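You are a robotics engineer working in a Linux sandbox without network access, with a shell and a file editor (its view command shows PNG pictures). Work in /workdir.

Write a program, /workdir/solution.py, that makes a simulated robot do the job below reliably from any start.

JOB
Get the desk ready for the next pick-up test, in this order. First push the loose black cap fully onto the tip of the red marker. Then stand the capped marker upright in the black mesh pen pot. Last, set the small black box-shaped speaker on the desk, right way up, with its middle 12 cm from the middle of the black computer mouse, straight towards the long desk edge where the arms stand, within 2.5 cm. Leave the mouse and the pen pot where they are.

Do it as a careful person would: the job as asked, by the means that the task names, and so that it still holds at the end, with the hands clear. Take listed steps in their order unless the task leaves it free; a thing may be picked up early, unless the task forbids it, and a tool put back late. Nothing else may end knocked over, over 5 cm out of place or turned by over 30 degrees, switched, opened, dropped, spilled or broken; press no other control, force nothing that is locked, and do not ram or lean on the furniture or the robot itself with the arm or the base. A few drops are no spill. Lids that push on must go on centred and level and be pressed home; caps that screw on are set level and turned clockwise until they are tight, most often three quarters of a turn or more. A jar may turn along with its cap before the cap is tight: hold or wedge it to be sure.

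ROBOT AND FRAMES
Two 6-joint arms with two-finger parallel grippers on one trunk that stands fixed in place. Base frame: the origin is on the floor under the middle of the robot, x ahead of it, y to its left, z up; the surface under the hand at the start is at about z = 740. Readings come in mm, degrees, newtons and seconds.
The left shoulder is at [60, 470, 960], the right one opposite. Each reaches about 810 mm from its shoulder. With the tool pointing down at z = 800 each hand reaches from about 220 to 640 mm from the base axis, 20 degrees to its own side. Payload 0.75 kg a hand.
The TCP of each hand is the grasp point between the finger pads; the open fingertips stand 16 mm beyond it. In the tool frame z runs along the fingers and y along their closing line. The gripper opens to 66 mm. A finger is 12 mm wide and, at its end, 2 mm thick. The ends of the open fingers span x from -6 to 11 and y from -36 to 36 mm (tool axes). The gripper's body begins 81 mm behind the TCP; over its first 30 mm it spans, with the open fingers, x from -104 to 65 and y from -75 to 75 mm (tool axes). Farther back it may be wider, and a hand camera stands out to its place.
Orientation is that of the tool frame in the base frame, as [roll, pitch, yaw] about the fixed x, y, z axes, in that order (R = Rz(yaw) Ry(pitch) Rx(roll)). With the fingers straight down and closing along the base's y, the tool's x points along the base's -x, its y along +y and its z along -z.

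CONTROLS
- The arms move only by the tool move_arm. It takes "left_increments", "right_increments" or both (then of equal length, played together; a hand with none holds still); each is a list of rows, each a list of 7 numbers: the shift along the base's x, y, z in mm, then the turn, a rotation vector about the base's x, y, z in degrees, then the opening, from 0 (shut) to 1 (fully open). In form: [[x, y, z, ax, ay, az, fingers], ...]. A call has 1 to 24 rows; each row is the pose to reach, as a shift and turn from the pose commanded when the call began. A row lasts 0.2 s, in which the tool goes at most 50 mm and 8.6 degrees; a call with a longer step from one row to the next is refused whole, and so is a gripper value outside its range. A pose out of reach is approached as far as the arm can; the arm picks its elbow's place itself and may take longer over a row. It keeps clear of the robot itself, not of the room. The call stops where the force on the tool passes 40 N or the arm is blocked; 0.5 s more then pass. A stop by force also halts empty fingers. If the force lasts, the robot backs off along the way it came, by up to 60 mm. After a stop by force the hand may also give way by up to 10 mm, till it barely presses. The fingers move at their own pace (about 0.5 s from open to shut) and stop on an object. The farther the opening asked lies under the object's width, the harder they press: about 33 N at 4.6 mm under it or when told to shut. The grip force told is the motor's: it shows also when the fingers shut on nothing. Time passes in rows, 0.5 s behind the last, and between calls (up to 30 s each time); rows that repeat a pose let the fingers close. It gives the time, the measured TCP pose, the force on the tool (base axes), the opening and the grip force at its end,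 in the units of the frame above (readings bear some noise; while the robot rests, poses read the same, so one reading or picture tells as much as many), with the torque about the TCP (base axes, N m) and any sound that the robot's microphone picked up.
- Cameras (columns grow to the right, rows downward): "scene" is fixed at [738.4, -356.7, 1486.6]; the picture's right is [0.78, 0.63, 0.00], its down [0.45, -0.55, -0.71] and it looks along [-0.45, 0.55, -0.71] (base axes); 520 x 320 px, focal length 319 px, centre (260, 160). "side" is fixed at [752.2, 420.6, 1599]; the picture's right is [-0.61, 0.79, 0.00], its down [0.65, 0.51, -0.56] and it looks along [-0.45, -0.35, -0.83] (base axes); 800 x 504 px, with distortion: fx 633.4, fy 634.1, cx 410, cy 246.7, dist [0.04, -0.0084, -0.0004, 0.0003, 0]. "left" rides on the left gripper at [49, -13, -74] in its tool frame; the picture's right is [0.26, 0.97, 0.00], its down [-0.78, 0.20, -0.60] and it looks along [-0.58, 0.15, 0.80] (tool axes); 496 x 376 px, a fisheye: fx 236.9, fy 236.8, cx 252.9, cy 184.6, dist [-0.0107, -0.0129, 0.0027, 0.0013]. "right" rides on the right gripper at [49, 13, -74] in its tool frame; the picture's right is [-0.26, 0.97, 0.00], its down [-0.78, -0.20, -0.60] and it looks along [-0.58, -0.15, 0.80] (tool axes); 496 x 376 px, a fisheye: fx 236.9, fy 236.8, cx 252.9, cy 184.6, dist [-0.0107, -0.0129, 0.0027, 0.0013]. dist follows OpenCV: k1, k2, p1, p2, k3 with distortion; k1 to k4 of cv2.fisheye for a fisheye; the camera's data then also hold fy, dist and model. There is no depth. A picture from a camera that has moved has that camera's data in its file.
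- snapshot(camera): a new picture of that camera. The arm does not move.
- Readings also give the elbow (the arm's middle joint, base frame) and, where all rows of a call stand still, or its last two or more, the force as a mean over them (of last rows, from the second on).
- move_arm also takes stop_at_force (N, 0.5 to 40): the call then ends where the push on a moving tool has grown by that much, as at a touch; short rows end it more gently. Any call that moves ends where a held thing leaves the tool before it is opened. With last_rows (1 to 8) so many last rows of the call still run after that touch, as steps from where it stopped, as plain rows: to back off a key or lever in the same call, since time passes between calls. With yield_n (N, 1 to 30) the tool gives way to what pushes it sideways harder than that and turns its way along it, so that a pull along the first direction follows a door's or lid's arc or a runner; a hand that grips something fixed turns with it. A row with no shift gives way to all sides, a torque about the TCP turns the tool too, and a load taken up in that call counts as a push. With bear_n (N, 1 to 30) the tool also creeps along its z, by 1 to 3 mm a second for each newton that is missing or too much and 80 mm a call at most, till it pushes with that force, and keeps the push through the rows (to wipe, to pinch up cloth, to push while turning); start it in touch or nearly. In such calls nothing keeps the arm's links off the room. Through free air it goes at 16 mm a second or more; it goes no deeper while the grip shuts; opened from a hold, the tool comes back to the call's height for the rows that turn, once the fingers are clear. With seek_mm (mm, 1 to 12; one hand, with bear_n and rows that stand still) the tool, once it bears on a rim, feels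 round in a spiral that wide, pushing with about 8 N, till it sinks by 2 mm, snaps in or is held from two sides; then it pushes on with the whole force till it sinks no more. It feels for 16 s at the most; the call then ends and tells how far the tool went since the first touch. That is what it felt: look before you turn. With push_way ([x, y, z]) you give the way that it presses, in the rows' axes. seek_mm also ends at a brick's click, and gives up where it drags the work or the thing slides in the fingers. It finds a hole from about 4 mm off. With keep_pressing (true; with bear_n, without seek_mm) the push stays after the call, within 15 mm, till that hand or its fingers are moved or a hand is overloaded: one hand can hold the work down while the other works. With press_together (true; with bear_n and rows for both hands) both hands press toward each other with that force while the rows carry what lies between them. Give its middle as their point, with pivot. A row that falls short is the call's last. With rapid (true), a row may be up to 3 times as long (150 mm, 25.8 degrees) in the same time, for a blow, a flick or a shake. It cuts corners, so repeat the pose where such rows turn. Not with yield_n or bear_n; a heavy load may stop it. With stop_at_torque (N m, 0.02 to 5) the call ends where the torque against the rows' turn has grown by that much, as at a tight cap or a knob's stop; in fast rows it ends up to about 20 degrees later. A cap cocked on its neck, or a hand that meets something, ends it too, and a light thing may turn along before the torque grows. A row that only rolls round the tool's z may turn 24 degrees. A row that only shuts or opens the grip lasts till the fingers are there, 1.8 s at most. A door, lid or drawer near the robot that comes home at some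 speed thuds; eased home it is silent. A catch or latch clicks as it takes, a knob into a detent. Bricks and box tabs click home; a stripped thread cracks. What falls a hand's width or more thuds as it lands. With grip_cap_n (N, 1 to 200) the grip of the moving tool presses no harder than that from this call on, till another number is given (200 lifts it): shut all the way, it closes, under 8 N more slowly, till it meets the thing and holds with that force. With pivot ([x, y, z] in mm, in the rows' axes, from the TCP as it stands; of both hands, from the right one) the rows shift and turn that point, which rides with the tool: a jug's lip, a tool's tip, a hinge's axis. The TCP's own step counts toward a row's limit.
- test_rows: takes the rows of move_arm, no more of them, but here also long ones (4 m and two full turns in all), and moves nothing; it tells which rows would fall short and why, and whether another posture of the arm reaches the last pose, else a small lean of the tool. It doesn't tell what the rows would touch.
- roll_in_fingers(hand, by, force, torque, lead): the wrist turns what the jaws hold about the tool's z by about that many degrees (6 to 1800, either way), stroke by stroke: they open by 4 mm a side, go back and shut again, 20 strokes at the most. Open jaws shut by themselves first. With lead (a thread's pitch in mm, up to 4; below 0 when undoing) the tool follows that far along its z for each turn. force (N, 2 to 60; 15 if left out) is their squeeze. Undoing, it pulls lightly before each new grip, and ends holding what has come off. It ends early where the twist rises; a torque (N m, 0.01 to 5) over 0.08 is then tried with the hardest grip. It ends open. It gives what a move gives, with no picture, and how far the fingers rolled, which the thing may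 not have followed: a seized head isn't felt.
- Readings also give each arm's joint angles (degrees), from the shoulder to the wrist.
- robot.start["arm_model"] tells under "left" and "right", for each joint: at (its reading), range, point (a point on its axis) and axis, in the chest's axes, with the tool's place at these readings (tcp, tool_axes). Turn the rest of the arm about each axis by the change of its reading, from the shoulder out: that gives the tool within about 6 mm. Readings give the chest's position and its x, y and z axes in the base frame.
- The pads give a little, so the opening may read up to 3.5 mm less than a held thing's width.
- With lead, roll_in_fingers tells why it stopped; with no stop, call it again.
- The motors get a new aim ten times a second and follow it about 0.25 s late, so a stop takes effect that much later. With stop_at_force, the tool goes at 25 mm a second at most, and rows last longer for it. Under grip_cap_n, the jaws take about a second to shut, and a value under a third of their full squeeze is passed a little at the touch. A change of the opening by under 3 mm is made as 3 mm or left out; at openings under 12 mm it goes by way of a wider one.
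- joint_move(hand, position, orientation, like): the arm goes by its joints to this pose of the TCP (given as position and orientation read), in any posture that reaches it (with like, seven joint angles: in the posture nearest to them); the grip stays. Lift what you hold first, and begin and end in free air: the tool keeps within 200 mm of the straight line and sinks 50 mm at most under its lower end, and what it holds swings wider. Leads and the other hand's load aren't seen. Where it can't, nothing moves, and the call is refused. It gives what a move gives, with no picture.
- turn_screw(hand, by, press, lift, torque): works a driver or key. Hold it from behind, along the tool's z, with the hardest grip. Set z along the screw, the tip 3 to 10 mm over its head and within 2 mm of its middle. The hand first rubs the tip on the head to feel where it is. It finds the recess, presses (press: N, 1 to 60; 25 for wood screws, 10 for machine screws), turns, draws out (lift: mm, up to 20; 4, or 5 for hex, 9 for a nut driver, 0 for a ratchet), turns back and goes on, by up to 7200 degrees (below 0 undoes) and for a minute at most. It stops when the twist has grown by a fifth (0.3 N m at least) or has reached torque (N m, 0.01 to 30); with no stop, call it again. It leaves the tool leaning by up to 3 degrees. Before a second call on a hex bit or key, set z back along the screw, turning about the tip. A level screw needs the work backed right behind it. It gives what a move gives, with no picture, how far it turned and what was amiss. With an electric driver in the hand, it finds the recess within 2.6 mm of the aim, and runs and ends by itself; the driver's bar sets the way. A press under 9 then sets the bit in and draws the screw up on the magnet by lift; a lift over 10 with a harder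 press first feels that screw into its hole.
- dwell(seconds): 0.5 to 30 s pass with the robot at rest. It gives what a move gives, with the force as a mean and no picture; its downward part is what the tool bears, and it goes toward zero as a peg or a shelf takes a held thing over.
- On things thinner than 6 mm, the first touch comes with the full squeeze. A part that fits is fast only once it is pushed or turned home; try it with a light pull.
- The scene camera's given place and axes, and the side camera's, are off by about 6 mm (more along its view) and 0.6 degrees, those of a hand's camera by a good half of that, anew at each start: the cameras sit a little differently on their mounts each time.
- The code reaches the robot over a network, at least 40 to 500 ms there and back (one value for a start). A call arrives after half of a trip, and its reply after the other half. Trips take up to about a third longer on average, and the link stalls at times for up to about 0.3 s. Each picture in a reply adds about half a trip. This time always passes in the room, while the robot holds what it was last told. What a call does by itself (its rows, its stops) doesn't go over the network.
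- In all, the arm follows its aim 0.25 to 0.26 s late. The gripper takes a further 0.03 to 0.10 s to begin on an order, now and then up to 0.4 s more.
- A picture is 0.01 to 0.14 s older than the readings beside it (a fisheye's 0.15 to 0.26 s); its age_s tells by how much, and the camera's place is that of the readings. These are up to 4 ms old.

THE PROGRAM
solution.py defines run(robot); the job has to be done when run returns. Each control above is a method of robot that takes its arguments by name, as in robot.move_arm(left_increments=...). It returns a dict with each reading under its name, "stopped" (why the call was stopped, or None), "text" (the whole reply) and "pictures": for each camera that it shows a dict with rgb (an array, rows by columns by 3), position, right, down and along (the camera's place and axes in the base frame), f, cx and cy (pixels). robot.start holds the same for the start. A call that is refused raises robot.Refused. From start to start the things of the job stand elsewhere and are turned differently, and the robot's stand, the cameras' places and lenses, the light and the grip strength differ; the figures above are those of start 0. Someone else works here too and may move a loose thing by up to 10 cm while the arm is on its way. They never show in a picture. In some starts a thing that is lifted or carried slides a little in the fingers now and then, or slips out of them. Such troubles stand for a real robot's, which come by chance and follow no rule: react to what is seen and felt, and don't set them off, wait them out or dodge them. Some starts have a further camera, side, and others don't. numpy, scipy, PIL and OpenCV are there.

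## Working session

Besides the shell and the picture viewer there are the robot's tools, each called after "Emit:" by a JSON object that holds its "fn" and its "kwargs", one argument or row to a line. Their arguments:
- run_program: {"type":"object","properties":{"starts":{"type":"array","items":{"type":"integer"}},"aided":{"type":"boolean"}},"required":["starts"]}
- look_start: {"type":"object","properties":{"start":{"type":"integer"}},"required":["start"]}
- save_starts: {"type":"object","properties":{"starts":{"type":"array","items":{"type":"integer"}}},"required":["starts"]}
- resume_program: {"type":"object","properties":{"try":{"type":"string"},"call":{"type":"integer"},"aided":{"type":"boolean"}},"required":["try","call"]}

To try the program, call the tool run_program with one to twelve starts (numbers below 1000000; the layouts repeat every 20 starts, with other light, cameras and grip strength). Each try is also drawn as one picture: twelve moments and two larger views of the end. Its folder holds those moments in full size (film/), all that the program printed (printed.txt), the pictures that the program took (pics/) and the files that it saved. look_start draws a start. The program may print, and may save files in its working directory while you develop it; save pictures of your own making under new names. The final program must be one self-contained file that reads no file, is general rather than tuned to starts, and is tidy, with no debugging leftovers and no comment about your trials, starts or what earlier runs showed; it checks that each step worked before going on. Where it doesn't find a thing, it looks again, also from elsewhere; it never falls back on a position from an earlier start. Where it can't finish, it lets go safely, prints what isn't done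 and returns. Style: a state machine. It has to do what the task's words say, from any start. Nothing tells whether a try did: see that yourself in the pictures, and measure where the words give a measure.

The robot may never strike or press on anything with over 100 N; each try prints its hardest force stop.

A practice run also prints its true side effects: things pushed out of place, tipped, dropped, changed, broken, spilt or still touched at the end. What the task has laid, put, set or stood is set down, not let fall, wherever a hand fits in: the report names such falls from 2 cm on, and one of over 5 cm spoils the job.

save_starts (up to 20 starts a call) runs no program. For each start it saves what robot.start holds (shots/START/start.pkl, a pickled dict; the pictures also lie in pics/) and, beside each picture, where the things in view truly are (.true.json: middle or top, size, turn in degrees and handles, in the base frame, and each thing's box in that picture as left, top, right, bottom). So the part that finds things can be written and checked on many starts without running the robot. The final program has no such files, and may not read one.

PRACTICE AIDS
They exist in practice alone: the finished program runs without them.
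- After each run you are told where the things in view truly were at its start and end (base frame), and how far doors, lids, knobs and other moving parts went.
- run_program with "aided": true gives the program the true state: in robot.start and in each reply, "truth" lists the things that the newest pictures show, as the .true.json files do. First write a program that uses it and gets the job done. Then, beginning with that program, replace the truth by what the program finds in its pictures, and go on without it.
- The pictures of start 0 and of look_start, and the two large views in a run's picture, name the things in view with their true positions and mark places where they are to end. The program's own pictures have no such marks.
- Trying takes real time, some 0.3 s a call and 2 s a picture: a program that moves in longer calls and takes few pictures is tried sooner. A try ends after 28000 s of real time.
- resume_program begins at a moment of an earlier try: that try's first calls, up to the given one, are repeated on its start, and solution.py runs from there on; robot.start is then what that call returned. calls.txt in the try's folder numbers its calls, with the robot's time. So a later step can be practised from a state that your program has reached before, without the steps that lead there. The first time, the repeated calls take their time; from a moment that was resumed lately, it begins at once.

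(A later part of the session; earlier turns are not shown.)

Emit:
{"fn": "run_program", "kwargs": {
  "starts": [260,264,266,268,269,271,273,274,277,278,261,263],
  "aided": true
}}

```text
start 260: the program ran to its end; ended at 372 s after 211 calls; force stops 0; side effects: none; picture: runs/056_start260/film.png
truly, at the start (base frame, mm): red marker middle [463.0, 50.0, 746.0], turned -90.0 degrees; pen pot middle [360.0, 299.0, 789.0], turned -23.0 degrees; small speaker middle [591.0, 209.0, 750.0], turned 121.0 degrees; desk top [645.0, -300.0, 740.0], turned -90.0 degrees; computer mouse middle [556.0, -43.0, 760.0], turned -89.0 degrees; red marker cap middle [550.0, 30.0, 765.0], turned -90.0 degrees; main mouse button middle [582.0, -30.0, 763.0], turned to -0.0 degrees (shut 0.0, open 2.0); menu mouse button middle [586.0, -55.0, 762.0], turned to -0.0 degrees (shut 0.0, open 2.0); scroll wheel middle [587.0, -42.0, 761.0], turned to -0.0 degrees (shut 0.0, open 360.0)
truly, at the end (base frame, mm): red marker middle [357.0, 276.0, 807.0], turned -94.0 degrees; pen pot middle [360.0, 299.0, 789.0], turned -23.0 degrees; small speaker middle [435.0, -43.0, 750.0], turned 130.0 degrees; desk top [645.0, -300.0, 740.0], turned -90.0 degrees; computer mouse middle [556.0, -43.0, 760.0], turned -89.0 degrees; red marker cap middle [356.0, 266.0, 856.0], turned -125.0 degrees; mouse mat middle [570.0, 370.0, 742.0], turned -87.0 degrees; menu mouse button middle [586.0, -55.0, 762.0], turned to -0.0 degrees (shut 0.0, open 2.0); small usb plug middle [642.0, -312.0, 772.0], turned -2.0 degrees; scroll wheel middle [587.0, -42.0, 761.0], turned to -0.0 degrees (shut 0.0, open 360.0); main mouse button middle [582.0, -30.0, 763.0], turned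 to -0.0 degrees (shut 0.0, open 2.0); first signal lead middle [584.0, -520.0, 779.0]; round power plug middle [695.0, -334.0, 774.0], turned -2.0 degrees; first lead plug middle [556.0, -526.0, 756.0], turned -70.0 degrees; green circuit board middle [676.0, -393.0, 769.0], turned -92.0 degrees; wide tape strip middle [601.0, -476.0, 740.0], turned -90.0 degrees
truly, parts that move: main mouse button turns from 0 (shut) to 2 (open) degrees: -0 at the start, -0 to -0 on the way, -0 at the end; menu mouse button turns from 0 (shut) to 2 (open) degrees: -0 at the start, -0 to -0 on the way, -0 at the end; scroll wheel turns from 0 (shut) to 360 (open) degrees: -0 at the start, -0 to -0 on the way, -0 at the end; space key slides from 0 (shut) to 2 (open) mm: -0 at the start, -0 to -0 on the way, -0 at the end; alt key slides from 0 (shut) to 2 (open) mm: -0 at the start, -0 to -0 on the way, -0 at the end; menu key slides from 0 (shut) to 2 (open) mm: -0 at the start, -0 to -0 on the way, -0 at the end; page up key slides from 0 (shut) to 2 (open) mm: -0 at the start, -0 to -0 on the way, -0 at the end; up arrow key slides from 0 (shut) to 2 (open) mm: -0 at the start, -0 to -0 on the way, -0 at the end
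The desk is ready.
212 calls, picks ['marker', 'cap', 'speaker'] pecks 1

start 264: the program ran to its end; ended at 565 s after 300 calls; force stops 0; side effects: none; picture: runs/056_start264/film.png
truly, at the start (base frame, mm): red marker middle [463.0, 50.0, 746.0], turned -90.0 degrees; pen pot middle [325.0, 84.0, 789.0], turned 171.0 degrees; small speaker middle [510.0, 162.0, 750.0], turned 103.0 degrees; desk top [645.0, -300.0, 740.0], turned -90.0 degrees; computer mouse middle [677.0, 40.0, 760.0], turned -89.0 degrees; red marker cap middle [550.0, 30.0, 765.0], turned -90.0 degrees; mouse mat middle [570.0, 370.0, 742.0], turned -87.0 degrees; main mouse button middle [704.0, 54.0, 763.0], turned to -0.0 degrees (shut 0.0, open 2.0); scroll wheel middle [708.0, 42.0, 761.0], turned to -0.0 degrees (shut 0.0, open 360.0)
truly, at the end (base frame, mm): red marker middle [339.0, 87.0, 807.0], turned 2.0 degrees; pen pot middle [325.0, 84.0, 789.0], turned 171.0 degrees; small speaker middle [552.0, 37.0, 750.0], turned 140.0 degrees; desk top [645.0, -300.0, 740.0], turned -90.0 degrees; computer mouse middle [677.0, 40.0, 760.0], turned -89.0 degrees; red marker cap middle [339.0, 87.0, 857.0], turned -54.0 degrees; mouse mat middle [570.0, 370.0, 742.0], turned -87.0 degrees; small usb plug middle [642.0, -312.0, 772.0], turned -2.0 degrees; first signal lead middle [584.0, -520.0, 779.0]; first lead plug middle [556.0, -526.0, 756.0], turned -70.0 degrees; green circuit board middle [676.0, -393.0, 769.0], turned -92.0 degrees; round power plug middle [695.0, -334.0, 774.0], turned -2.0 degrees; wide tape strip middle [600.0, -476.0, 740.0], turned -90.0 degrees; board power socket middle [695.0, -350.0, 774.0], slid to 0.0 (shut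 0.0, open 0.0); small chip middle [569.0, -526.0, 751.0], turned -70.0 degrees
truly, parts that move: main mouse button turns from 0 (shut) to 2 (open) degrees: -0 at the start, -0 to -0 on the way, -0 at the end; scroll wheel turns from 0 (shut) to 360 (open) degrees: -0 at the start, -0 to -0 on the way, -0 at the end; board power socket slides from 0 (shut) to 0 (open) mm: 0 at the start, 0 to 0 on the way, 0 at the end; left carton flap turns from 180 (shut) to 0 (open) degrees: -0 at the start, -0 to -0 on the way, -0 at the end; menu mouse button turns from 0 (shut) to 2 (open) degrees: -0 at the start, -0 to -0 on the way, -0 at the end; back arrow key slides from 0 (shut) to 2 (open) mm: -0 at the start, -0 to -0 on the way, -0 at the end; second alt key slides from 0 (shut) to 2 (open) mm: -0 at the start, -0 to -0 on the way, -0 at the end; space key slides from 0 (shut) to 2 (open) mm: -0 at the start, -0 to -0 on the way, -0 at the end
pass_on: the hand cannot get at the desk
The desk is ready.
301 calls, picks ['marker', 'marker', 'cap', 'speaker'] pecks 1

start 266: the program ran to its end; ended at 422 s after 260 calls; force stops 0; side effects: none; picture: runs/056_start266/film.png
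truly, at the start (base frame, mm): red marker middle [413.0, 50.0, 746.0], turned -90.0 degrees; pen pot middle [291.0, 280.0, 789.0], turned -48.0 degrees; small speaker middle [495.0, 214.0, 750.0], turned 103.0 degrees; desk top [595.0, -300.0, 740.0], turned -90.0 degrees; computer mouse middle [641.0, -59.0, 760.0], turned -89.0 degrees; red marker cap middle [500.0, 30.0, 765.0], turned -90.0 degrees; main mouse button middle [667.0, -45.0, 763.0], turned to -0.0 degrees (shut 0.0, open 2.0); scroll wheel middle [672.0, -57.0, 761.0], turned to -0.0 degrees (shut 0.0, open 360.0); menu mouse button middle [671.0, -70.0, 762.0], turned to -0.0 degrees (shut 0.0, open 2.0); mouse mat middle [520.0, 370.0, 742.0], turned -87.0 degrees; small usb plug middle [592.0, -312.0, 772.0], turned -2.0 degrees; usb cable middle [665.0, -185.0, 747.0]
truly, at the end (base frame, mm): red marker middle [277.0, 262.0, 807.0], turned -125.0 degrees; pen pot middle [291.0, 280.0, 789.0], turned -48.0 degrees; small speaker middle [524.0, -60.0, 750.0], turned 149.0 degrees; desk top [595.0, -300.0, 740.0], turned -90.0 degrees; computer mouse middle [641.0, -59.0, 760.0], turned -89.0 degrees; red marker cap middle [271.0, 253.0, 856.0], turned 172.0 degrees; mouse mat middle [520.0, 370.0, 742.0], turned -87.0 degrees; small usb plug middle [592.0, -312.0, 772.0], turned -2.0 degrees; board usb socket middle [591.0, -349.0, 772.0], slid to 0.0 (shut 0.0, open 0.0); eighth lead plug middle [619.0, -400.0, 785.0], turned -92.0 degrees; seventh lead plug middle [626.0, -389.0, 785.0], turned -92.0 degrees; round power plug middle [645.0, -334.0, 774.0], turned -2.0 degrees; green circuit board middle [626.0, -393.0, 769.0], turned -92.0 degrees; board power socket middle [645.0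, -350.0, 774.0], slid to 0.0 (shut 0.0, open 0.0); first signal lead middle [534.0, -520.0, 779.0]; wide tape strip middle [550.0, -476.0, 740.0], turned -90.0 degrees
truly, parts that move: main mouse button turns from 0 (shut) to 2 (open) degrees: -0 at the start, -0 to -0 on the way, -0 at the end; scroll wheel turns from 0 (shut) to 360 (open) degrees: -0 at the start, -0 to -0 on the way, -0 at the end; menu mouse button turns from 0 (shut) to 2 (open) degrees: -0 at the start, -0 to -0 on the way, -0 at the end; board usb socket slides from 0 (shut) to 0 (open) mm: 0 at the start, 0 to 0 on the way, 0 at the end; back arrow key slides from 0 (shut) to 2 (open) mm: -0 at the start, -0 to -0 on the way, -0 at the end; down arrow key slides from 0 (shut) to 2 (open) mm: -0 at the start, -0 to -0 on the way, -0 at the end; space key slides from 0 (shut) to 2 (open) mm: -0 at the start, -0 to -0 on the way, -0 at the end; forward arrow key slides from 0 (shut) to 2 (open) mm: -0 at the start, -0 to -0 on the way, -0 at the end
The desk is ready.
261 calls, picks ['marker', 'cap', 'speaker', 'speaker'] pecks 1

start 268: the program ran to its end; ended at 400 s after 234 calls; force stops 0; side effects: none; picture: runs/056_start268/film.png
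truly, at the start (base frame, mm): red marker middle [463.0, 0.0, 746.0], turned -90.0 degrees; pen pot middle [333.0, 244.0, 789.0], turned 53.0 degrees; small speaker middle [600.0, 151.0, 750.0], turned 114.0 degrees; desk top [645.0, -350.0, 740.0], turned -90.0 degrees; computer mouse middle [503.0, -149.0, 760.0], turned -89.0 degrees; main mouse button middle [529.0, -136.0, 763.0], turned to -0.0 degrees (shut 0.0, open 2.0); menu mouse button middle [533.0, -161.0, 762.0], turned to -0.0 degrees (shut 0.0, open 2.0); red marker cap middle [550.0, -20.0, 765.0], turned -90.0 degrees; mouse mat middle [570.0, 320.0, 742.0], turned -87.0 degrees
truly, at the end (base frame, mm): red marker middle [354.0, 255.0, 807.0], turned -142.0 degrees; pen pot middle [333.0, 244.0, 789.0], turned 53.0 degrees; small speaker middle [378.0, -154.0, 750.0], turned 130.0 degrees; desk top [645.0, -350.0, 740.0], turned -90.0 degrees; computer mouse middle [503.0, -149.0, 760.0], turned -89.0 degrees; red marker cap middle [362.0, 261.0, 856.0], turned -37.0 degrees; menu mouse button middle [533.0, -161.0, 762.0], turned to -0.0 degrees (shut 0.0, open 2.0); main mouse button middle [529.0, -136.0, 763.0], turned to -0.0 degrees (shut 0.0, open 2.0); mouse mat middle [570.0, 320.0, 742.0], turned -87.0 degrees; small usb plug middle [642.0, -362.0, 772.0], turned -2.0 degrees
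truly, parts that move: main mouse button turns from 0 (shut) to 2 (open) degrees: -0 at the start, -0 to -0 on the way, -0 at the end; menu mouse button turns from 0 (shut) to 2 (open) degrees: -0 at the start, -0 to -0 on the way, -0 at the end; scroll wheel turns from 0 (shut) to 360 (open) degrees: -0 at the start, -0 to -0 on the way, -0 at the end; back arrow key slides from 0 (shut) to 2 (open) mm: -0 at the start, -0 to -0 on the way, -0 at the end; second alt key slides from 0 (shut) to 2 (open) mm: -0 at the start, -0 to -0 on the way, -0 at the end; down arrow key slides from 0 (shut) to 2 (open) mm: -0 at the start, -0 to -0 on the way, -0 at the end; second ctrl key slides from 0 (shut) to 2 (open) mm: -0 at the start, -0 to -0 on the way, -0 at the end; board power socket slides from 0 (shut) to 0 (open) mm: 0 at the start, 0 to 0 on the way, 0 at the end
fetch_parts: moved meanwhile: marker
The desk is ready.
235 calls, picks ['marker', 'cap', 'speaker'] pecks 3

start 269: the program ran to its end; ended at 412 s after 236 calls; force stops 0; side effects: none; picture: runs/056_start269/film.png
truly, at the start (base frame, mm): red marker middle [413.0, -50.0, 746.0], turned -90.0 degrees; pen pot middle [267.0, 40.0, 789.0], turned 10.0 degrees; small speaker middle [570.0, -69.0, 750.0], turned -155.0 degrees; desk top [595.0, -400.0, 740.0], turned -90.0 degrees; computer mouse middle [617.0, -145.0, 760.0], turned -89.0 degrees; red marker cap middle [500.0, -70.0, 765.0], turned -90.0 degrees; mouse mat middle [520.0, 270.0, 742.0], turned -87.0 degrees; small usb plug middle [592.0, -412.0, 772.0], turned -2.0 degrees; menu mouse button middle [647.0, -157.0, 762.0], turned to -0.0 degrees (shut 0.0, open 2.0); main mouse button middle [643.0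, -132.0, 763.0], turned to -0.0 degrees (shut 0.0, open 2.0); scroll wheel middle [648.0, -144.0, 761.0], turned to -0.0 degrees (shut 0.0, open 360.0); usb cable middle [665.0, -285.0, 747.0]; round power plug middle [645.0, -434.0, 774.0], turned -2.0 degrees
truly, at the end (base frame, mm): red marker middle [274.0, 63.0, 807.0], turned -98.0 degrees; pen pot middle [267.0, 40.0, 789.0], turned 10.0 degrees; small speaker middle [498.0, -136.0, 750.0], turned 148.0 degrees; desk top [595.0, -400.0, 740.0], turned -90.0 degrees; computer mouse middle [617.0, -145.0, 760.0], turned -89.0 degrees; red marker cap middle [275.0, 72.0, 856.0], turned 1.0 degrees; mouse mat middle [520.0, 270.0, 742.0], turned -87.0 degrees; small usb plug middle [592.0, -412.0, 772.0], turned -2.0 degrees; menu mouse button middle [647.0, -157.0, 762.0], turned to -0.0 degrees (shut 0.0, open 2.0); main mouse button middle [643.0, -132.0, 763.0], turned to -0.0 degrees (shut 0.0, open 2.0); scroll wheel middle [648.0, -144.0, 761.0], turned to -0.0 degrees (shut 0.0, open 360.0); usb cable middle [665.0, -285.0, 747.0]; round power plug middle [645.0, -434.0, 774.0], turned -2.0 degrees; board power socket middle [645.0, -450.0, 774.0], slid to 0.0 (shut 0.0, open 0.0); seventh lead plug middle [626.0, -488.0, 785.0], turned -92.0 degrees; eighth lead plug middle [619.0, -500.0, 785.0], turned -92.0 degrees
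truly, parts that move: menu mouse button turns from 0 (shut) to 2 (open) degrees: -0 at the start, -0 to -0 on the way, -0 at the end; main mouse button turns from 0 (shut) to 2 (open) degrees: -0 at the start, -0 to -0 on the way, -0 at the end; scroll wheel turns from 0 (shut) to 360 (open) degrees: -0 at the start, -0 to -0 on the way, -0 at the end; back arrow key slides from 0 (shut) to 2 (open) mm: -0 at the start, -0 to -0 on the way, -0 at the end; second alt key slides from 0 (shut) to 2 (open) mm: -0 at the start, -0 to -0 on the way, -0 at the end; down arrow key slides from 0 (shut) to 2 (open) mm: -0 at the start, -0 to -0 on the way, -0 at the end; second ctrl key slides from 0 (shut) to 2 (open) mm: -0 at the start, -0 to -0 on the way, -0 at the end; space key slides from 0 (shut) to 2 (open) mm: -0 at the start, -0 to -0 on the way, -0 at the end
fetch_parts: moved meanwhile: marker
The desk is ready.
237 calls, picks ['marker', 'cap', 'speaker'] pecks 2

start 271: the program ran to its end; ended at 387 s after 194 calls; force stops 0; side effects: none; picture: runs/056_start271/film.png
truly, at the start (base frame, mm): red marker middle [413.0, 0.0, 746.0], turned -90.0 degrees; pen pot middle [310.0, 211.0, 789.0], turned -20.0 degrees; small speaker middle [463.0, 53.0, 750.0], turned -14.0 degrees; desk top [595.0, -350.0, 740.0], turned -90.0 degrees; computer mouse middle [423.0, -187.0, 760.0], turned -89.0 degrees; main mouse button middle [449.0, -174.0, 763.0], turned to -0.0 degrees (shut 0.0, open 2.0); scroll wheel middle [454.0, -186.0, 761.0], turned to -0.0 degrees (shut 0.0, open 360.0); menu mouse button middle [453.0, -199.0, 762.0], turned to -0.0 degrees (shut 0.0, open 2.0); red marker cap middle [500.0, -20.0, 765.0],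 turned -90.0 degrees; mouse mat middle [520.0, 320.0, 742.0], turned -87.0 degrees
truly, at the end (base frame, mm): red marker middle [332.0, 219.0, 807.0], turned 18.0 degrees; pen pot middle [310.0, 211.0, 789.0], turned -20.0 degrees; small speaker middle [301.0, -181.0, 750.0], turned -170.0 degrees; desk top [595.0, -350.0, 740.0], turned -90.0 degrees; computer mouse middle [423.0, -187.0, 760.0], turned -89.0 degrees; red marker cap middle [341.0, 222.0, 856.0], turned -5.0 degrees; menu mouse button middle [453.0, -199.0, 762.0], turned to -0.0 degrees (shut 0.0, open 2.0); main mouse button middle [449.0, -174.0, 763.0], turned to -0.0 degrees (shut 0.0, open 2.0); scroll wheel middle [454.0, -186.0, 761.0], turned to -0.0 degrees (shut 0.0, open 360.0); mouse mat middle [520.0, 320.0, 742.0], turned -87.0 degrees; small usb plug middle [592.0, -362.0, 772.0], turned -2.0 degrees; board usb socket middle [591.0, -399.0, 772.0], slid to 0.0 (shut 0.0, open 0.0); round power plug middle [645.0, -384.0, 774.0], turned -2.0 degrees; seventh lead plug middle [626.0, -438.0, 785.0], turned -92.0 degrees; eighth lead plug middle [619.0, -450.0, 785.0], turned -92.0 degrees; usb cable middle [665.0, -235.0, 747.0]
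truly, parts that move: main mouse button turns from 0 (shut) to 2 (open) degrees: -0 at the start, -0 to -0 on the way, -0 at the end; scroll wheel turns from 0 (shut) to 360 (open) degrees: -0 at the start, -0 to -0 on the way, -0 at the end; menu mouse button turns from 0 (shut) to 2 (open) degrees: -0 at the start, -0 to -0 on the way, -0 at the end; back arrow key slides from 0 (shut) to 2 (open) mm: -0 at the start, -0 to -0 on the way, -0 at the end; second alt key slides from 0 (shut) to 2 (open) mm: -0 at the start, -0 to -0 on the way, -0 at the end; down arrow key slides from 0 (shut) to 2 (open) mm: -0 at the start, -0 to -0 on the way, -0 at the end; second ctrl key slides from 0 (shut) to 2 (open) mm: -0 at the start, -0 to -0 on the way, -0 at the end; space key slides from 0 (shut) to 2 (open) mm: -0 at the start, -0 to -0 on the way, -0 at the end
The desk is ready.
195 calls, picks ['marker', 'cap', 'speaker'] pecks 1

start 273: the program ran to its end; ended at 323 s after 194 calls; force stops 0; side effects: none; picture: runs/056_start273/film.png
truly, at the start (base frame, mm): red marker middle [463.0, 50.0, 746.0], turned -90.0 degrees; pen pot middle [452.0, 180.0, 789.0], turned -35.0 degrees; small speaker middle [674.0, 130.0, 750.0], turned -30.0 degrees; desk top [645.0, -300.0, 740.0], turned -90.0 degrees; computer mouse middle [665.0, -49.0, 760.0], turned -89.0 degrees; red marker cap middle [550.0, 30.0, 765.0], turned -90.0 degrees; mouse mat middle [570.0, 370.0, 742.0], turned -87.0 degrees
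truly, at the end (base frame, mm): red marker middle [449.0, 162.0, 807.0], turned -94.0 degrees; pen pot middle [452.0, 180.0, 789.0], turned -35.0 degrees; small speaker middle [543.0, -55.0, 750.0], turned -40.0 degrees; desk top [645.0, -300.0, 740.0], turned -90.0 degrees; computer mouse middle [665.0, -49.0, 760.0], turned -89.0 degrees; red marker cap middle [449.0, 159.0, 857.0], turned -167.0 degrees; mouse mat middle [570.0, 370.0, 742.0], turned -87.0 degrees; small usb plug middle [642.0, -312.0, 772.0], turned -2.0 degrees; first signal lead middle [584.0, -520.0, 779.0]; first lead plug middle [556.0, -526.0, 756.0], turned -70.0 degrees; round power plug middle [695.0, -334.0, 774.0], turned -2.0 degrees; green circuit board middle [676.0, -393.0, 769.0], turned -92.0 degrees; wide tape strip middle [600.0, -476.0, 740.0], turned -90.0 degrees
truly, parts that move: main mouse button turns from 0 (shut) to 2 (open) degrees: -0 at the start, -0 to -0 on the way, -0 at the end; scroll wheel turns from 0 (shut) to 360 (open) degrees: -0 at the start, -0 to -0 on the way, -0 at the end; menu mouse button turns from 0 (shut) to 2 (open) degrees: -0 at the start, -0 to -0 on the way, -0 at the end; back arrow key slides from 0 (shut) to 2 (open) mm: -0 at the start, -0 to -0 on the way, -0 at the end; down arrow key slides from 0 (shut) to 2 (open) mm: -0 at the start, -0 to -0 on the way, -0 at the end; second alt key slides from 0 (shut) to 2 (open) mm: -0 at the start, -0 to -0 on the way, -0 at the end; second ctrl key slides from 0 (shut) to 2 (open) mm: -0 at the start, -0 to -0 on the way, -0 at the end; space key slides from 0 (shut) to 2 (open) mm: -0 at the start, -0 to -0 on the way, -0 at the end
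The desk is ready.
195 calls, picks ['marker', 'cap', 'speaker'] pecks 1

start 274: the program ran to its end; ended at 687 s after 411 calls; force stops 0; side effects: none; picture: runs/056_start274/film.png
truly, at the start (base frame, mm): red marker middle [413.0, -50.0, 746.0], turned -90.0 degrees; pen pot middle [297.0, 88.0, 789.0], turned -51.0 degrees; small speaker middle [490.0, 101.0, 750.0], turned -113.0 degrees; desk top [595.0, -400.0, 740.0], turned -90.0 degrees; computer mouse middle [476.0, -202.0, 760.0], turned -89.0 degrees; main mouse button middle [502.0, -189.0, 763.0], turned to -0.0 degrees (shut 0.0, open 2.0); scroll wheel middle [507.0, -201.0, 761.0], turned to -0.0 degrees (shut 0.0, open 360.0); menu mouse button middle [506.0, -214.0, 762.0], turned to -0.0 degrees (shut 0.0, open 2.0); red marker cap middle [500.0, -70.0, 765.0], turned -90.0 degrees; mouse mat middle [520.0, 270.0, 742.0], turned -87.0 degrees
truly, at the end (base frame, mm): red marker middle [302.0, 87.0, 800.0], turned -100.0 degrees; pen pot middle [297.0, 90.0, 789.0], turned -52.0 degrees; small speaker middle [356.0, -196.0, 750.0], turned 130.0 degrees; desk top [595.0, -400.0, 740.0], turned -90.0 degrees; computer mouse middle [476.0, -202.0, 760.0], turned -89.0 degrees; red marker cap middle [328.0, 96.0, 842.0], turned -4.0 degrees; menu mouse button middle [506.0, -214.0, 762.0], turned to -0.0 degrees (shut 0.0, open 2.0); main mouse button middle [502.0, -189.0, 763.0], turned to -0.0 degrees (shut 0.0, open 2.0); scroll wheel middle [507.0, -201.0, 761.0], turned to -0.0 degrees (shut 0.0, open 360.0); mouse mat middle [503.0, 267.0, 742.0], turned -98.0 degrees; small usb plug middle [592.0, -412.0, 772.0], turned -2.0 degrees; board usb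 socket middle [591.0, -449.0, 772.0], slid to 0.0 (shut 0.0, open 0.0); usb cable middle [665.0, -285.0, 747.0]; round power plug middle [645.0, -434.0, 774.0], turned -2.0 degrees; board power socket middle [645.0, -450.0, 774.0], slid to 0.0 (shut 0.0, open 0.0); seventh lead plug middle [626.0, -489.0, 785.0], turned -92.0 degrees
truly, parts that move: main mouse button turns from 0 (shut) to 2 (open) degrees: -0 at the start, -0 to -0 on the way, -0 at the end; scroll wheel turns from 0 (shut) to 360 (open) degrees: -0 at the start, -0 to -0 on the way, -0 at the end; menu mouse button turns from 0 (shut) to 2 (open) degrees: -0 at the start, -0 to -0 on the way, -0 at the end; board usb socket slides from 0 (shut) to 0 (open) mm: 0 at the start, 0 to 0 on the way, 0 at the end; board power socket slides from 0 (shut) to 0 (open) mm: 0 at the start, 0 to 0 on the way, 0 at the end; alt key slides from 0 (shut) to 2 (open) mm: -0 at the start, -0 to -0 on the way, -0 at the end; second charger bay slides from 0 (shut) to 0 (open) mm: -0 at the start, -0 to -0 on the way, -0 at the end; ctrl key slides from 0 (shut) to 2 (open) mm: -0 at the start, -0 to -0 on the way, -0 at the end
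fetch_parts: moved meanwhile: marker
fetch_speaker: the speaker has slipped out of the right hand
The desk is ready.
412 calls, picks ['marker', 'marker', 'cap', 'speaker', 'speaker', 'speaker'] pecks 1

start 277: the program ran to its end; ended at 480 s after 314 calls; force stops 0; side effects: none; picture: runs/056_start277/film.png
truly, at the start (base frame, mm): red marker middle [413.0, -50.0, 746.0], turned -90.0 degrees; pen pot middle [284.0, 133.0, 789.0], turned -39.0 degrees; small speaker middle [640.0, 74.0, 750.0], turned -74.0 degrees; desk top [595.0, -400.0, 740.0], turned -90.0 degrees; computer mouse middle [615.0, -205.0, 760.0], turned -89.0 degrees; mouse mat middle [520.0, 270.0, 742.0], turned -87.0 degrees; red marker cap middle [500.0, -70.0, 765.0], turned -90.0 degrees
truly, at the end (base frame, mm): red marker middle [270.0, 115.0, 807.0], turned -120.0 degrees; pen pot middle [284.0, 133.0, 789.0], turned -39.0 degrees; small speaker middle [498.0, -205.0, 750.0], turned -39.0 degrees; desk top [595.0, -400.0, 740.0], turned -90.0 degrees; computer mouse middle [615.0, -205.0, 760.0], turned -89.0 degrees; red marker cap middle [264.0, 105.0, 856.0], turned -145.0 degrees; mouse mat middle [520.0, 270.0, 742.0], turned -87.0 degrees; small usb plug middle [592.0, -412.0, 772.0], turned -2.0 degrees; main mouse button middle [641.0, -192.0, 763.0], turned to -0.0 degrees (shut 0.0, open 2.0); menu mouse button middle [645.0, -217.0, 762.0], turned to -0.0 degrees (shut 0.0, open 2.0); scroll wheel middle [646.0, -204.0, 761.0], turned to -0.0 degrees (shut 0.0, open 360.0); board usb socket middle [591.0, -449.0, 772.0], slid to 0.0 (shut 0.0, open 0.0); usb cable middle [665.0, -285.0, 747.0]; round power plug middle [645.0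, -434.0, 774.0], turned -2.0 degrees; board power socket middle [645.0, -450.0, 774.0], slid to 0.0 (shut 0.0, open 0.0); seventh lead plug middle [626.0, -488.0, 785.0], turned -92.0 degrees
truly, parts that move: main mouse button turns from 0 (shut) to 2 (open) degrees: -0 at the start, -0 to -0 on the way, -0 at the end; scroll wheel turns from 0 (shut) to 360 (open) degrees: -0 at the start, -0 to -0 on the way, -0 at the end; menu mouse button turns from 0 (shut) to 2 (open) degrees: -0 at the start, -0 to -0 on the way, -0 at the end; back arrow key slides from 0 (shut) to 2 (open) mm: -0 at the start, -0 to -0 on the way, -0 at the end; second alt key slides from 0 (shut) to 2 (open) mm: -0 at the start, -0 to -0 on the way, -0 at the end; down arrow key slides from 0 (shut) to 2 (open) mm: -0 at the start, -0 to -0 on the way, -0 at the end; second ctrl key slides from 0 (shut) to 2 (open) mm: -0 at the start, -0 to -0 on the way, -0 at the end; space key slides from 0 (shut) to 2 (open) mm: -0 at the start, -0 to -0 on the way, -0 at the end
fetch_parts: the marker is not where it was
The desk is ready.
315 calls, picks ['marker', 'cap', 'speaker', 'speaker'] pecks 6

start 278: the program ran to its end; ended at 425 s after 270 calls; force stops 0; side effects: none; picture: runs/056_start278/film.png
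truly, at the start (base frame, mm): red marker middle [413.0, -50.0, 746.0], turned -90.0 degrees; pen pot middle [405.0, 29.0, 789.0], turned -83.0 degrees; small speaker middle [632.0, 80.0, 750.0], turned 54.0 degrees; computer mouse middle [467.0, -124.0, 760.0], turned -89.0 degrees; main mouse button middle [493.0, -111.0, 763.0], turned to -0.0 degrees (shut 0.0, open 2.0); menu mouse button middle [497.0, -136.0, 762.0], turned to -0.0 degrees (shut 0.0, open 2.0); scroll wheel middle [498.0, -123.0, 761.0], turned to -0.0 degrees (shut 0.0, open 360.0); red marker cap middle [500.0, -70.0, 765.0], turned -90.0 degrees; mouse mat middle [520.0, 270.0, 742.0], turned -87.0 degrees
truly, at the end (base frame, mm): red marker middle [406.0, 4.0, 807.0], turned -92.0 degrees; pen pot middle [405.0, 29.0, 789.0], turned -83.0 degrees; small speaker middle [345.0, -125.0, 750.0], turned 38.0 degrees; desk top [595.0, -400.0, 740.0], turned -90.0 degrees; computer mouse middle [467.0, -124.0, 760.0], turned -89.0 degrees; red marker cap middle [405.0, -4.0, 857.0], turned -78.0 degrees; menu mouse button middle [497.0, -136.0, 762.0], turned to -0.0 degrees (shut 0.0, open 2.0); scroll wheel middle [498.0, -123.0, 761.0], turned to -0.0 degrees (shut 0.0, open 360.0); main mouse button middle [493.0, -111.0, 763.0], turned to -0.0 degrees (shut 0.0, open 2.0); mouse mat middle [520.0, 270.0, 742.0], turned -87.0 degrees; small usb plug middle [592.0, -412.0, 772.0], turned -2.0 degrees; usb cable middle [665.0, -285.0, 747.0]; round power plug middle [645.0, -434.0, 774.0], turned -2.0 degrees; board power socket middle [645.0, -450.0, 774.0], slid to 0.0 (shut 0.0, open 0.0); seventh lead plug middle [626.0, -488.0, 785.0], turned -92.0 degrees; eighth lead plug middle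 [619.0, -500.0, 785.0], turned -92.0 degrees
truly, parts that move: main mouse button turns from 0 (shut) to 2 (open) degrees: -0 at the start, -0 to -0 on the way, -0 at the end; menu mouse button turns from 0 (shut) to 2 (open) degrees: -0 at the start, -0 to -0 on the way, -0 at the end; scroll wheel turns from 0 (shut) to 360 (open) degrees: -0 at the start, -0 to -0 on the way, -0 at the end; board power socket slides from 0 (shut) to 0 (open) mm: 0 at the start, 0 to 0 on the way, 0 at the end; down arrow key slides from 0 (shut) to 2 (open) mm: -0 at the start, -0 to -0 on the way, -0 at the end; back arrow key slides from 0 (shut) to 2 (open) mm: -0 at the start, -0 to -0 on the way, -0 at the end; forward arrow key slides from 0 (shut) to 2 (open) mm: -0 at the start, -0 to -0 on the way, -0 at the end; second ctrl key slides from 0 (shut) to 2 (open) mm: -0 at the start, -0 to -0 on the way, -0 at the end
The desk is ready.
271 calls, picks ['marker', 'marker', 'cap', 'speaker'] pecks 1

start 261: the program ran to its end; ended at 561 s after 296 calls; force stops 0; side effects: none; picture: runs/056_start261/film.png
truly, at the start (base frame, mm): red marker middle [413.0, 0.0, 746.0], turned -90.0 degrees; pen pot middle [437.0, 79.0, 789.0], turned 167.0 degrees; small speaker middle [646.0, 113.0, 750.0], turned 170.0 degrees; desk top [595.0, -350.0, 740.0], turned -90.0 degrees; computer mouse middle [505.0, -84.0, 760.0], turned -89.0 degrees; red marker cap middle [500.0, -20.0, 765.0], turned -90.0 degrees; main mouse button middle [531.0, -71.0, 763.0], turned to -0.0 degrees (shut 0.0, open 2.0); menu mouse button middle [535.0, -96.0, 762.0], turned to -0.0 degrees (shut 0.0, open 2.0); scroll wheel middle [536.0, -83.0, 761.0], turned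 to -0.0 degrees (shut 0.0, open 360.0); mouse mat middle [520.0, 320.0, 742.0], turned -87.0 degrees; small usb plug middle [592.0, -362.0, 772.0], turned -2.0 degrees; usb cable middle [665.0, -235.0, 747.0]
truly, at the end (base frame, mm): red marker middle [418.0, 64.0, 807.0], turned -139.0 degrees; pen pot middle [436.0, 78.0, 789.0], turned 167.0 degrees; small speaker middle [386.0, -87.0, 750.0], turned 146.0 degrees; desk top [595.0, -350.0, 740.0], turned -90.0 degrees; computer mouse middle [505.0, -84.0, 760.0], turned -89.0 degrees; red marker cap middle [411.0, 57.0, 856.0], turned -104.0 degrees; menu mouse button middle [535.0, -96.0, 762.0], turned to -0.0 degrees (shut 0.0, open 2.0); mouse mat middle [520.0, 320.0, 742.0], turned -87.0 degrees; scroll wheel middle [536.0, -83.0, 761.0], turned to -0.0 degrees (shut 0.0, open 360.0); main mouse button middle [531.0, -71.0, 763.0], turned to -0.0 degrees (shut 0.0, open 2.0); small usb plug middle [592.0, -362.0, 772.0], turned -2.0 degrees; round power plug middle [645.0, -384.0, 774.0], turned -2.0 degrees; seventh lead plug middle [626.0, -438.0, 785.0], turned -92.0 degrees; eighth lead plug middle [619.0, -450.0, 785.0], turned -92.0 degrees; usb cable middle [665.0, -235.0, 747.0]; board power socket middle [645.0, -400.0, 774.0], slid to 0.0 (shut 0.0, open 0.0)
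truly, parts that move: main mouse button turns from 0 (shut) to 2 (open) degrees: -0 at the start, -0 to -0 on the way, -0 at the end; menu mouse button turns from 0 (shut) to 2 (open) degrees: -0 at the start, -0 to -0 on the way, -0 at the end; scroll wheel turns from 0 (shut) to 360 (open) degrees: -0 at the start, -0 to -0 on the way, -0 at the end; board power socket slides from 0 (shut) to 0 (open) mm: 0 at the start, 0 to 0 on the way, 0 at the end; forward arrow key slides from 0 (shut) to 2 (open) mm: -0 at the start, -0 to -0 on the way, -0 at the end; down arrow key slides from 0 (shut) to 2 (open) mm: -0 at the start, -0 to -0 on the way, -0 at the end; back arrow key slides from 0 (shut) to 2 (open) mm: -0 at the start, -0 to -0 on the way, -0 at the end; second ctrl key slides from 0 (shut) to 2 (open) mm: -0 at the start, -0 to -0 on the way, -0 at the end
The desk is ready.
297 calls, picks ['marker', 'marker', 'cap', 'speaker'] pecks 3

start 263: the program ran to its end; ended at 388 s after 259 calls; force stops 0; side effects: none; picture: runs/056_start263/film.png
truly, at the start (base frame, mm): red marker middle [413.0, 0.0, 746.0], turned -90.0 degrees; pen pot middle [324.0, 212.0, 789.0], turned 33.0 degrees; small speaker middle [645.0, 99.0, 750.0], turned -97.0 degrees; desk top [595.0, -350.0, 740.0], turned -90.0 degrees; computer mouse middle [637.0, -138.0, 760.0], turned -89.0 degrees; red marker cap middle [500.0, -20.0, 765.0], turned -90.0 degrees; mouse mat middle [520.0, 320.0, 742.0], turned -87.0 degrees; main mouse button middle [663.0, -124.0, 763.0], turned to -0.0 degrees (shut 0.0, open 2.0); menu mouse button middle [667.0, -149.0, 762.0], turned to -0.0 degrees (shut 0.0, open 2.0); scroll wheel middle [668.0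, -136.0, 761.0], turned to -0.0 degrees (shut 0.0, open 360.0); small usb plug middle [592.0, -362.0, 772.0], turned -2.0 degrees
truly, at the end (base frame, mm): red marker middle [347.0, 221.0, 807.0], turned 15.0 degrees; pen pot middle [324.0, 212.0, 789.0], turned 33.0 degrees; small speaker middle [515.0, -136.0, 750.0], turned -141.0 degrees; desk top [595.0, -350.0, 740.0], turned -90.0 degrees; computer mouse middle [637.0, -138.0, 760.0], turned -89.0 degrees; red marker cap middle [354.0, 223.0, 857.0], turned -2.0 degrees; mouse mat middle [520.0, 320.0, 742.0], turned -87.0 degrees; small usb plug middle [592.0, -362.0, 772.0], turned -2.0 degrees; round power plug middle [645.0, -384.0, 774.0], turned -2.0 degrees; eighth lead plug middle [618.0, -450.0, 785.0], turned -92.0 degrees; usb cable middle [665.0, -235.0, 747.0]; board power socket middle [645.0, -400.0, 774.0], slid to 0.0 (shut 0.0, open 0.0); menu mouse button middle [667.0, -149.0, 762.0], turned to -0.0 degrees (shut 0.0, open 2.0); green circuit board middle [626.0, -443.0, 769.0], turned -92.0 degrees; main mouse button middle [663.0, -124.0, 763.0], turned to -0.0 degrees (shut 0.0, open 2.0); scroll wheel middle [668.0, -136.0, 761.0], turned to -0.0 degrees (shut 0.0, open 360.0)
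truly, parts that move: main mouse button turns from 0 (shut) to 2 (open) degrees: -0 at the start, -0 to -0 on the way, -0 at the end; menu mouse button turns from 0 (shut) to 2 (open) degrees: -0 at the start, -0 to -0 on the way, -0 at the end; scroll wheel turns from 0 (shut) to 360 (open) degrees: -0 at the start, -0 to -0 on the way, -0 at the end; back arrow key slides from 0 (shut) to 2 (open) mm: -0 at the start, -0 to -0 on the way, -0 at the end; second alt key slides from 0 (shut) to 2 (open) mm: -0 at the start, -0 to -0 on the way, -0 at the end; down arrow key slides from 0 (shut) to 2 (open) mm: -0 at the start, -0 to -0 on the way, -0 at the end; second ctrl key slides from 0 (shut) to 2 (open) mm: -0 at the start, -0 to -0 on the way, -0 at the end; space key slides from 0 (shut) to 2 (open) mm: -0 at the start, -0 to -0 on the way, -0 at the end
The desk is ready.
260 calls, picks ['marker', 'cap', 'speaker', 'speaker'] pecks 1
```

```bash
cd /workdir; ls; ls runs | tail -20; diff -r src src_056 && echo same; ls runs/056_start274 runs/056_start274/film
```

```text
crop.py
dev
keep_031.py
keep_050.py
keep_054.py
log.pkl
mk.sh
mont.py
pics
runs
shots
solution.py
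src
src_027
src_035
src_041
src_042
src_043
src_045
src_048
src_049
src_050
src_052
src_053
src_056
start0
tabul.py
trace.txt
v
055_start236
055_start237
055_start238
055_start239
055_start241
055_start244
055_start253
055_start257
056_start260
056_start261
056_start263
056_start264
056_start266
056_start268
056_start269
056_start271
056_start273
056_start274
056_start277
056_start278
same
runs/056_start274:
calls.txt
film
film.png
log.pkl
pics
printed.txt
solution.py
trace.txt

runs/056_start274/film:
00_0s.png
01_58s.png
02_115s.png
03_245s.png
04_339s.png
05_413s.png
06_461s.png
07_524s.png
08_607s.png
09_631s.png
10_674s.png
11_687s.png
```

```bash
cd /workdir; cut -c1-260 runs/056_start274/printed.txt | head -120; cat mk.sh
```

```text
fetch_parts: moved meanwhile: marker
fetch_speaker: the speaker has slipped out of the right hand
The desk is ready.
412 calls, picks ['marker', 'marker', 'cap', 'speaker', 'speaker', 'speaker'] pecks 1
#!/bin/bash
# mk.sh [final]
cd /workdir; cat src/[a-z]_*.py > solution.py; [ "$1" = final ] || cat v/trace.py >> solution.py; python3 -c "import ast;ast.parse(open('solution.py').read())"
```

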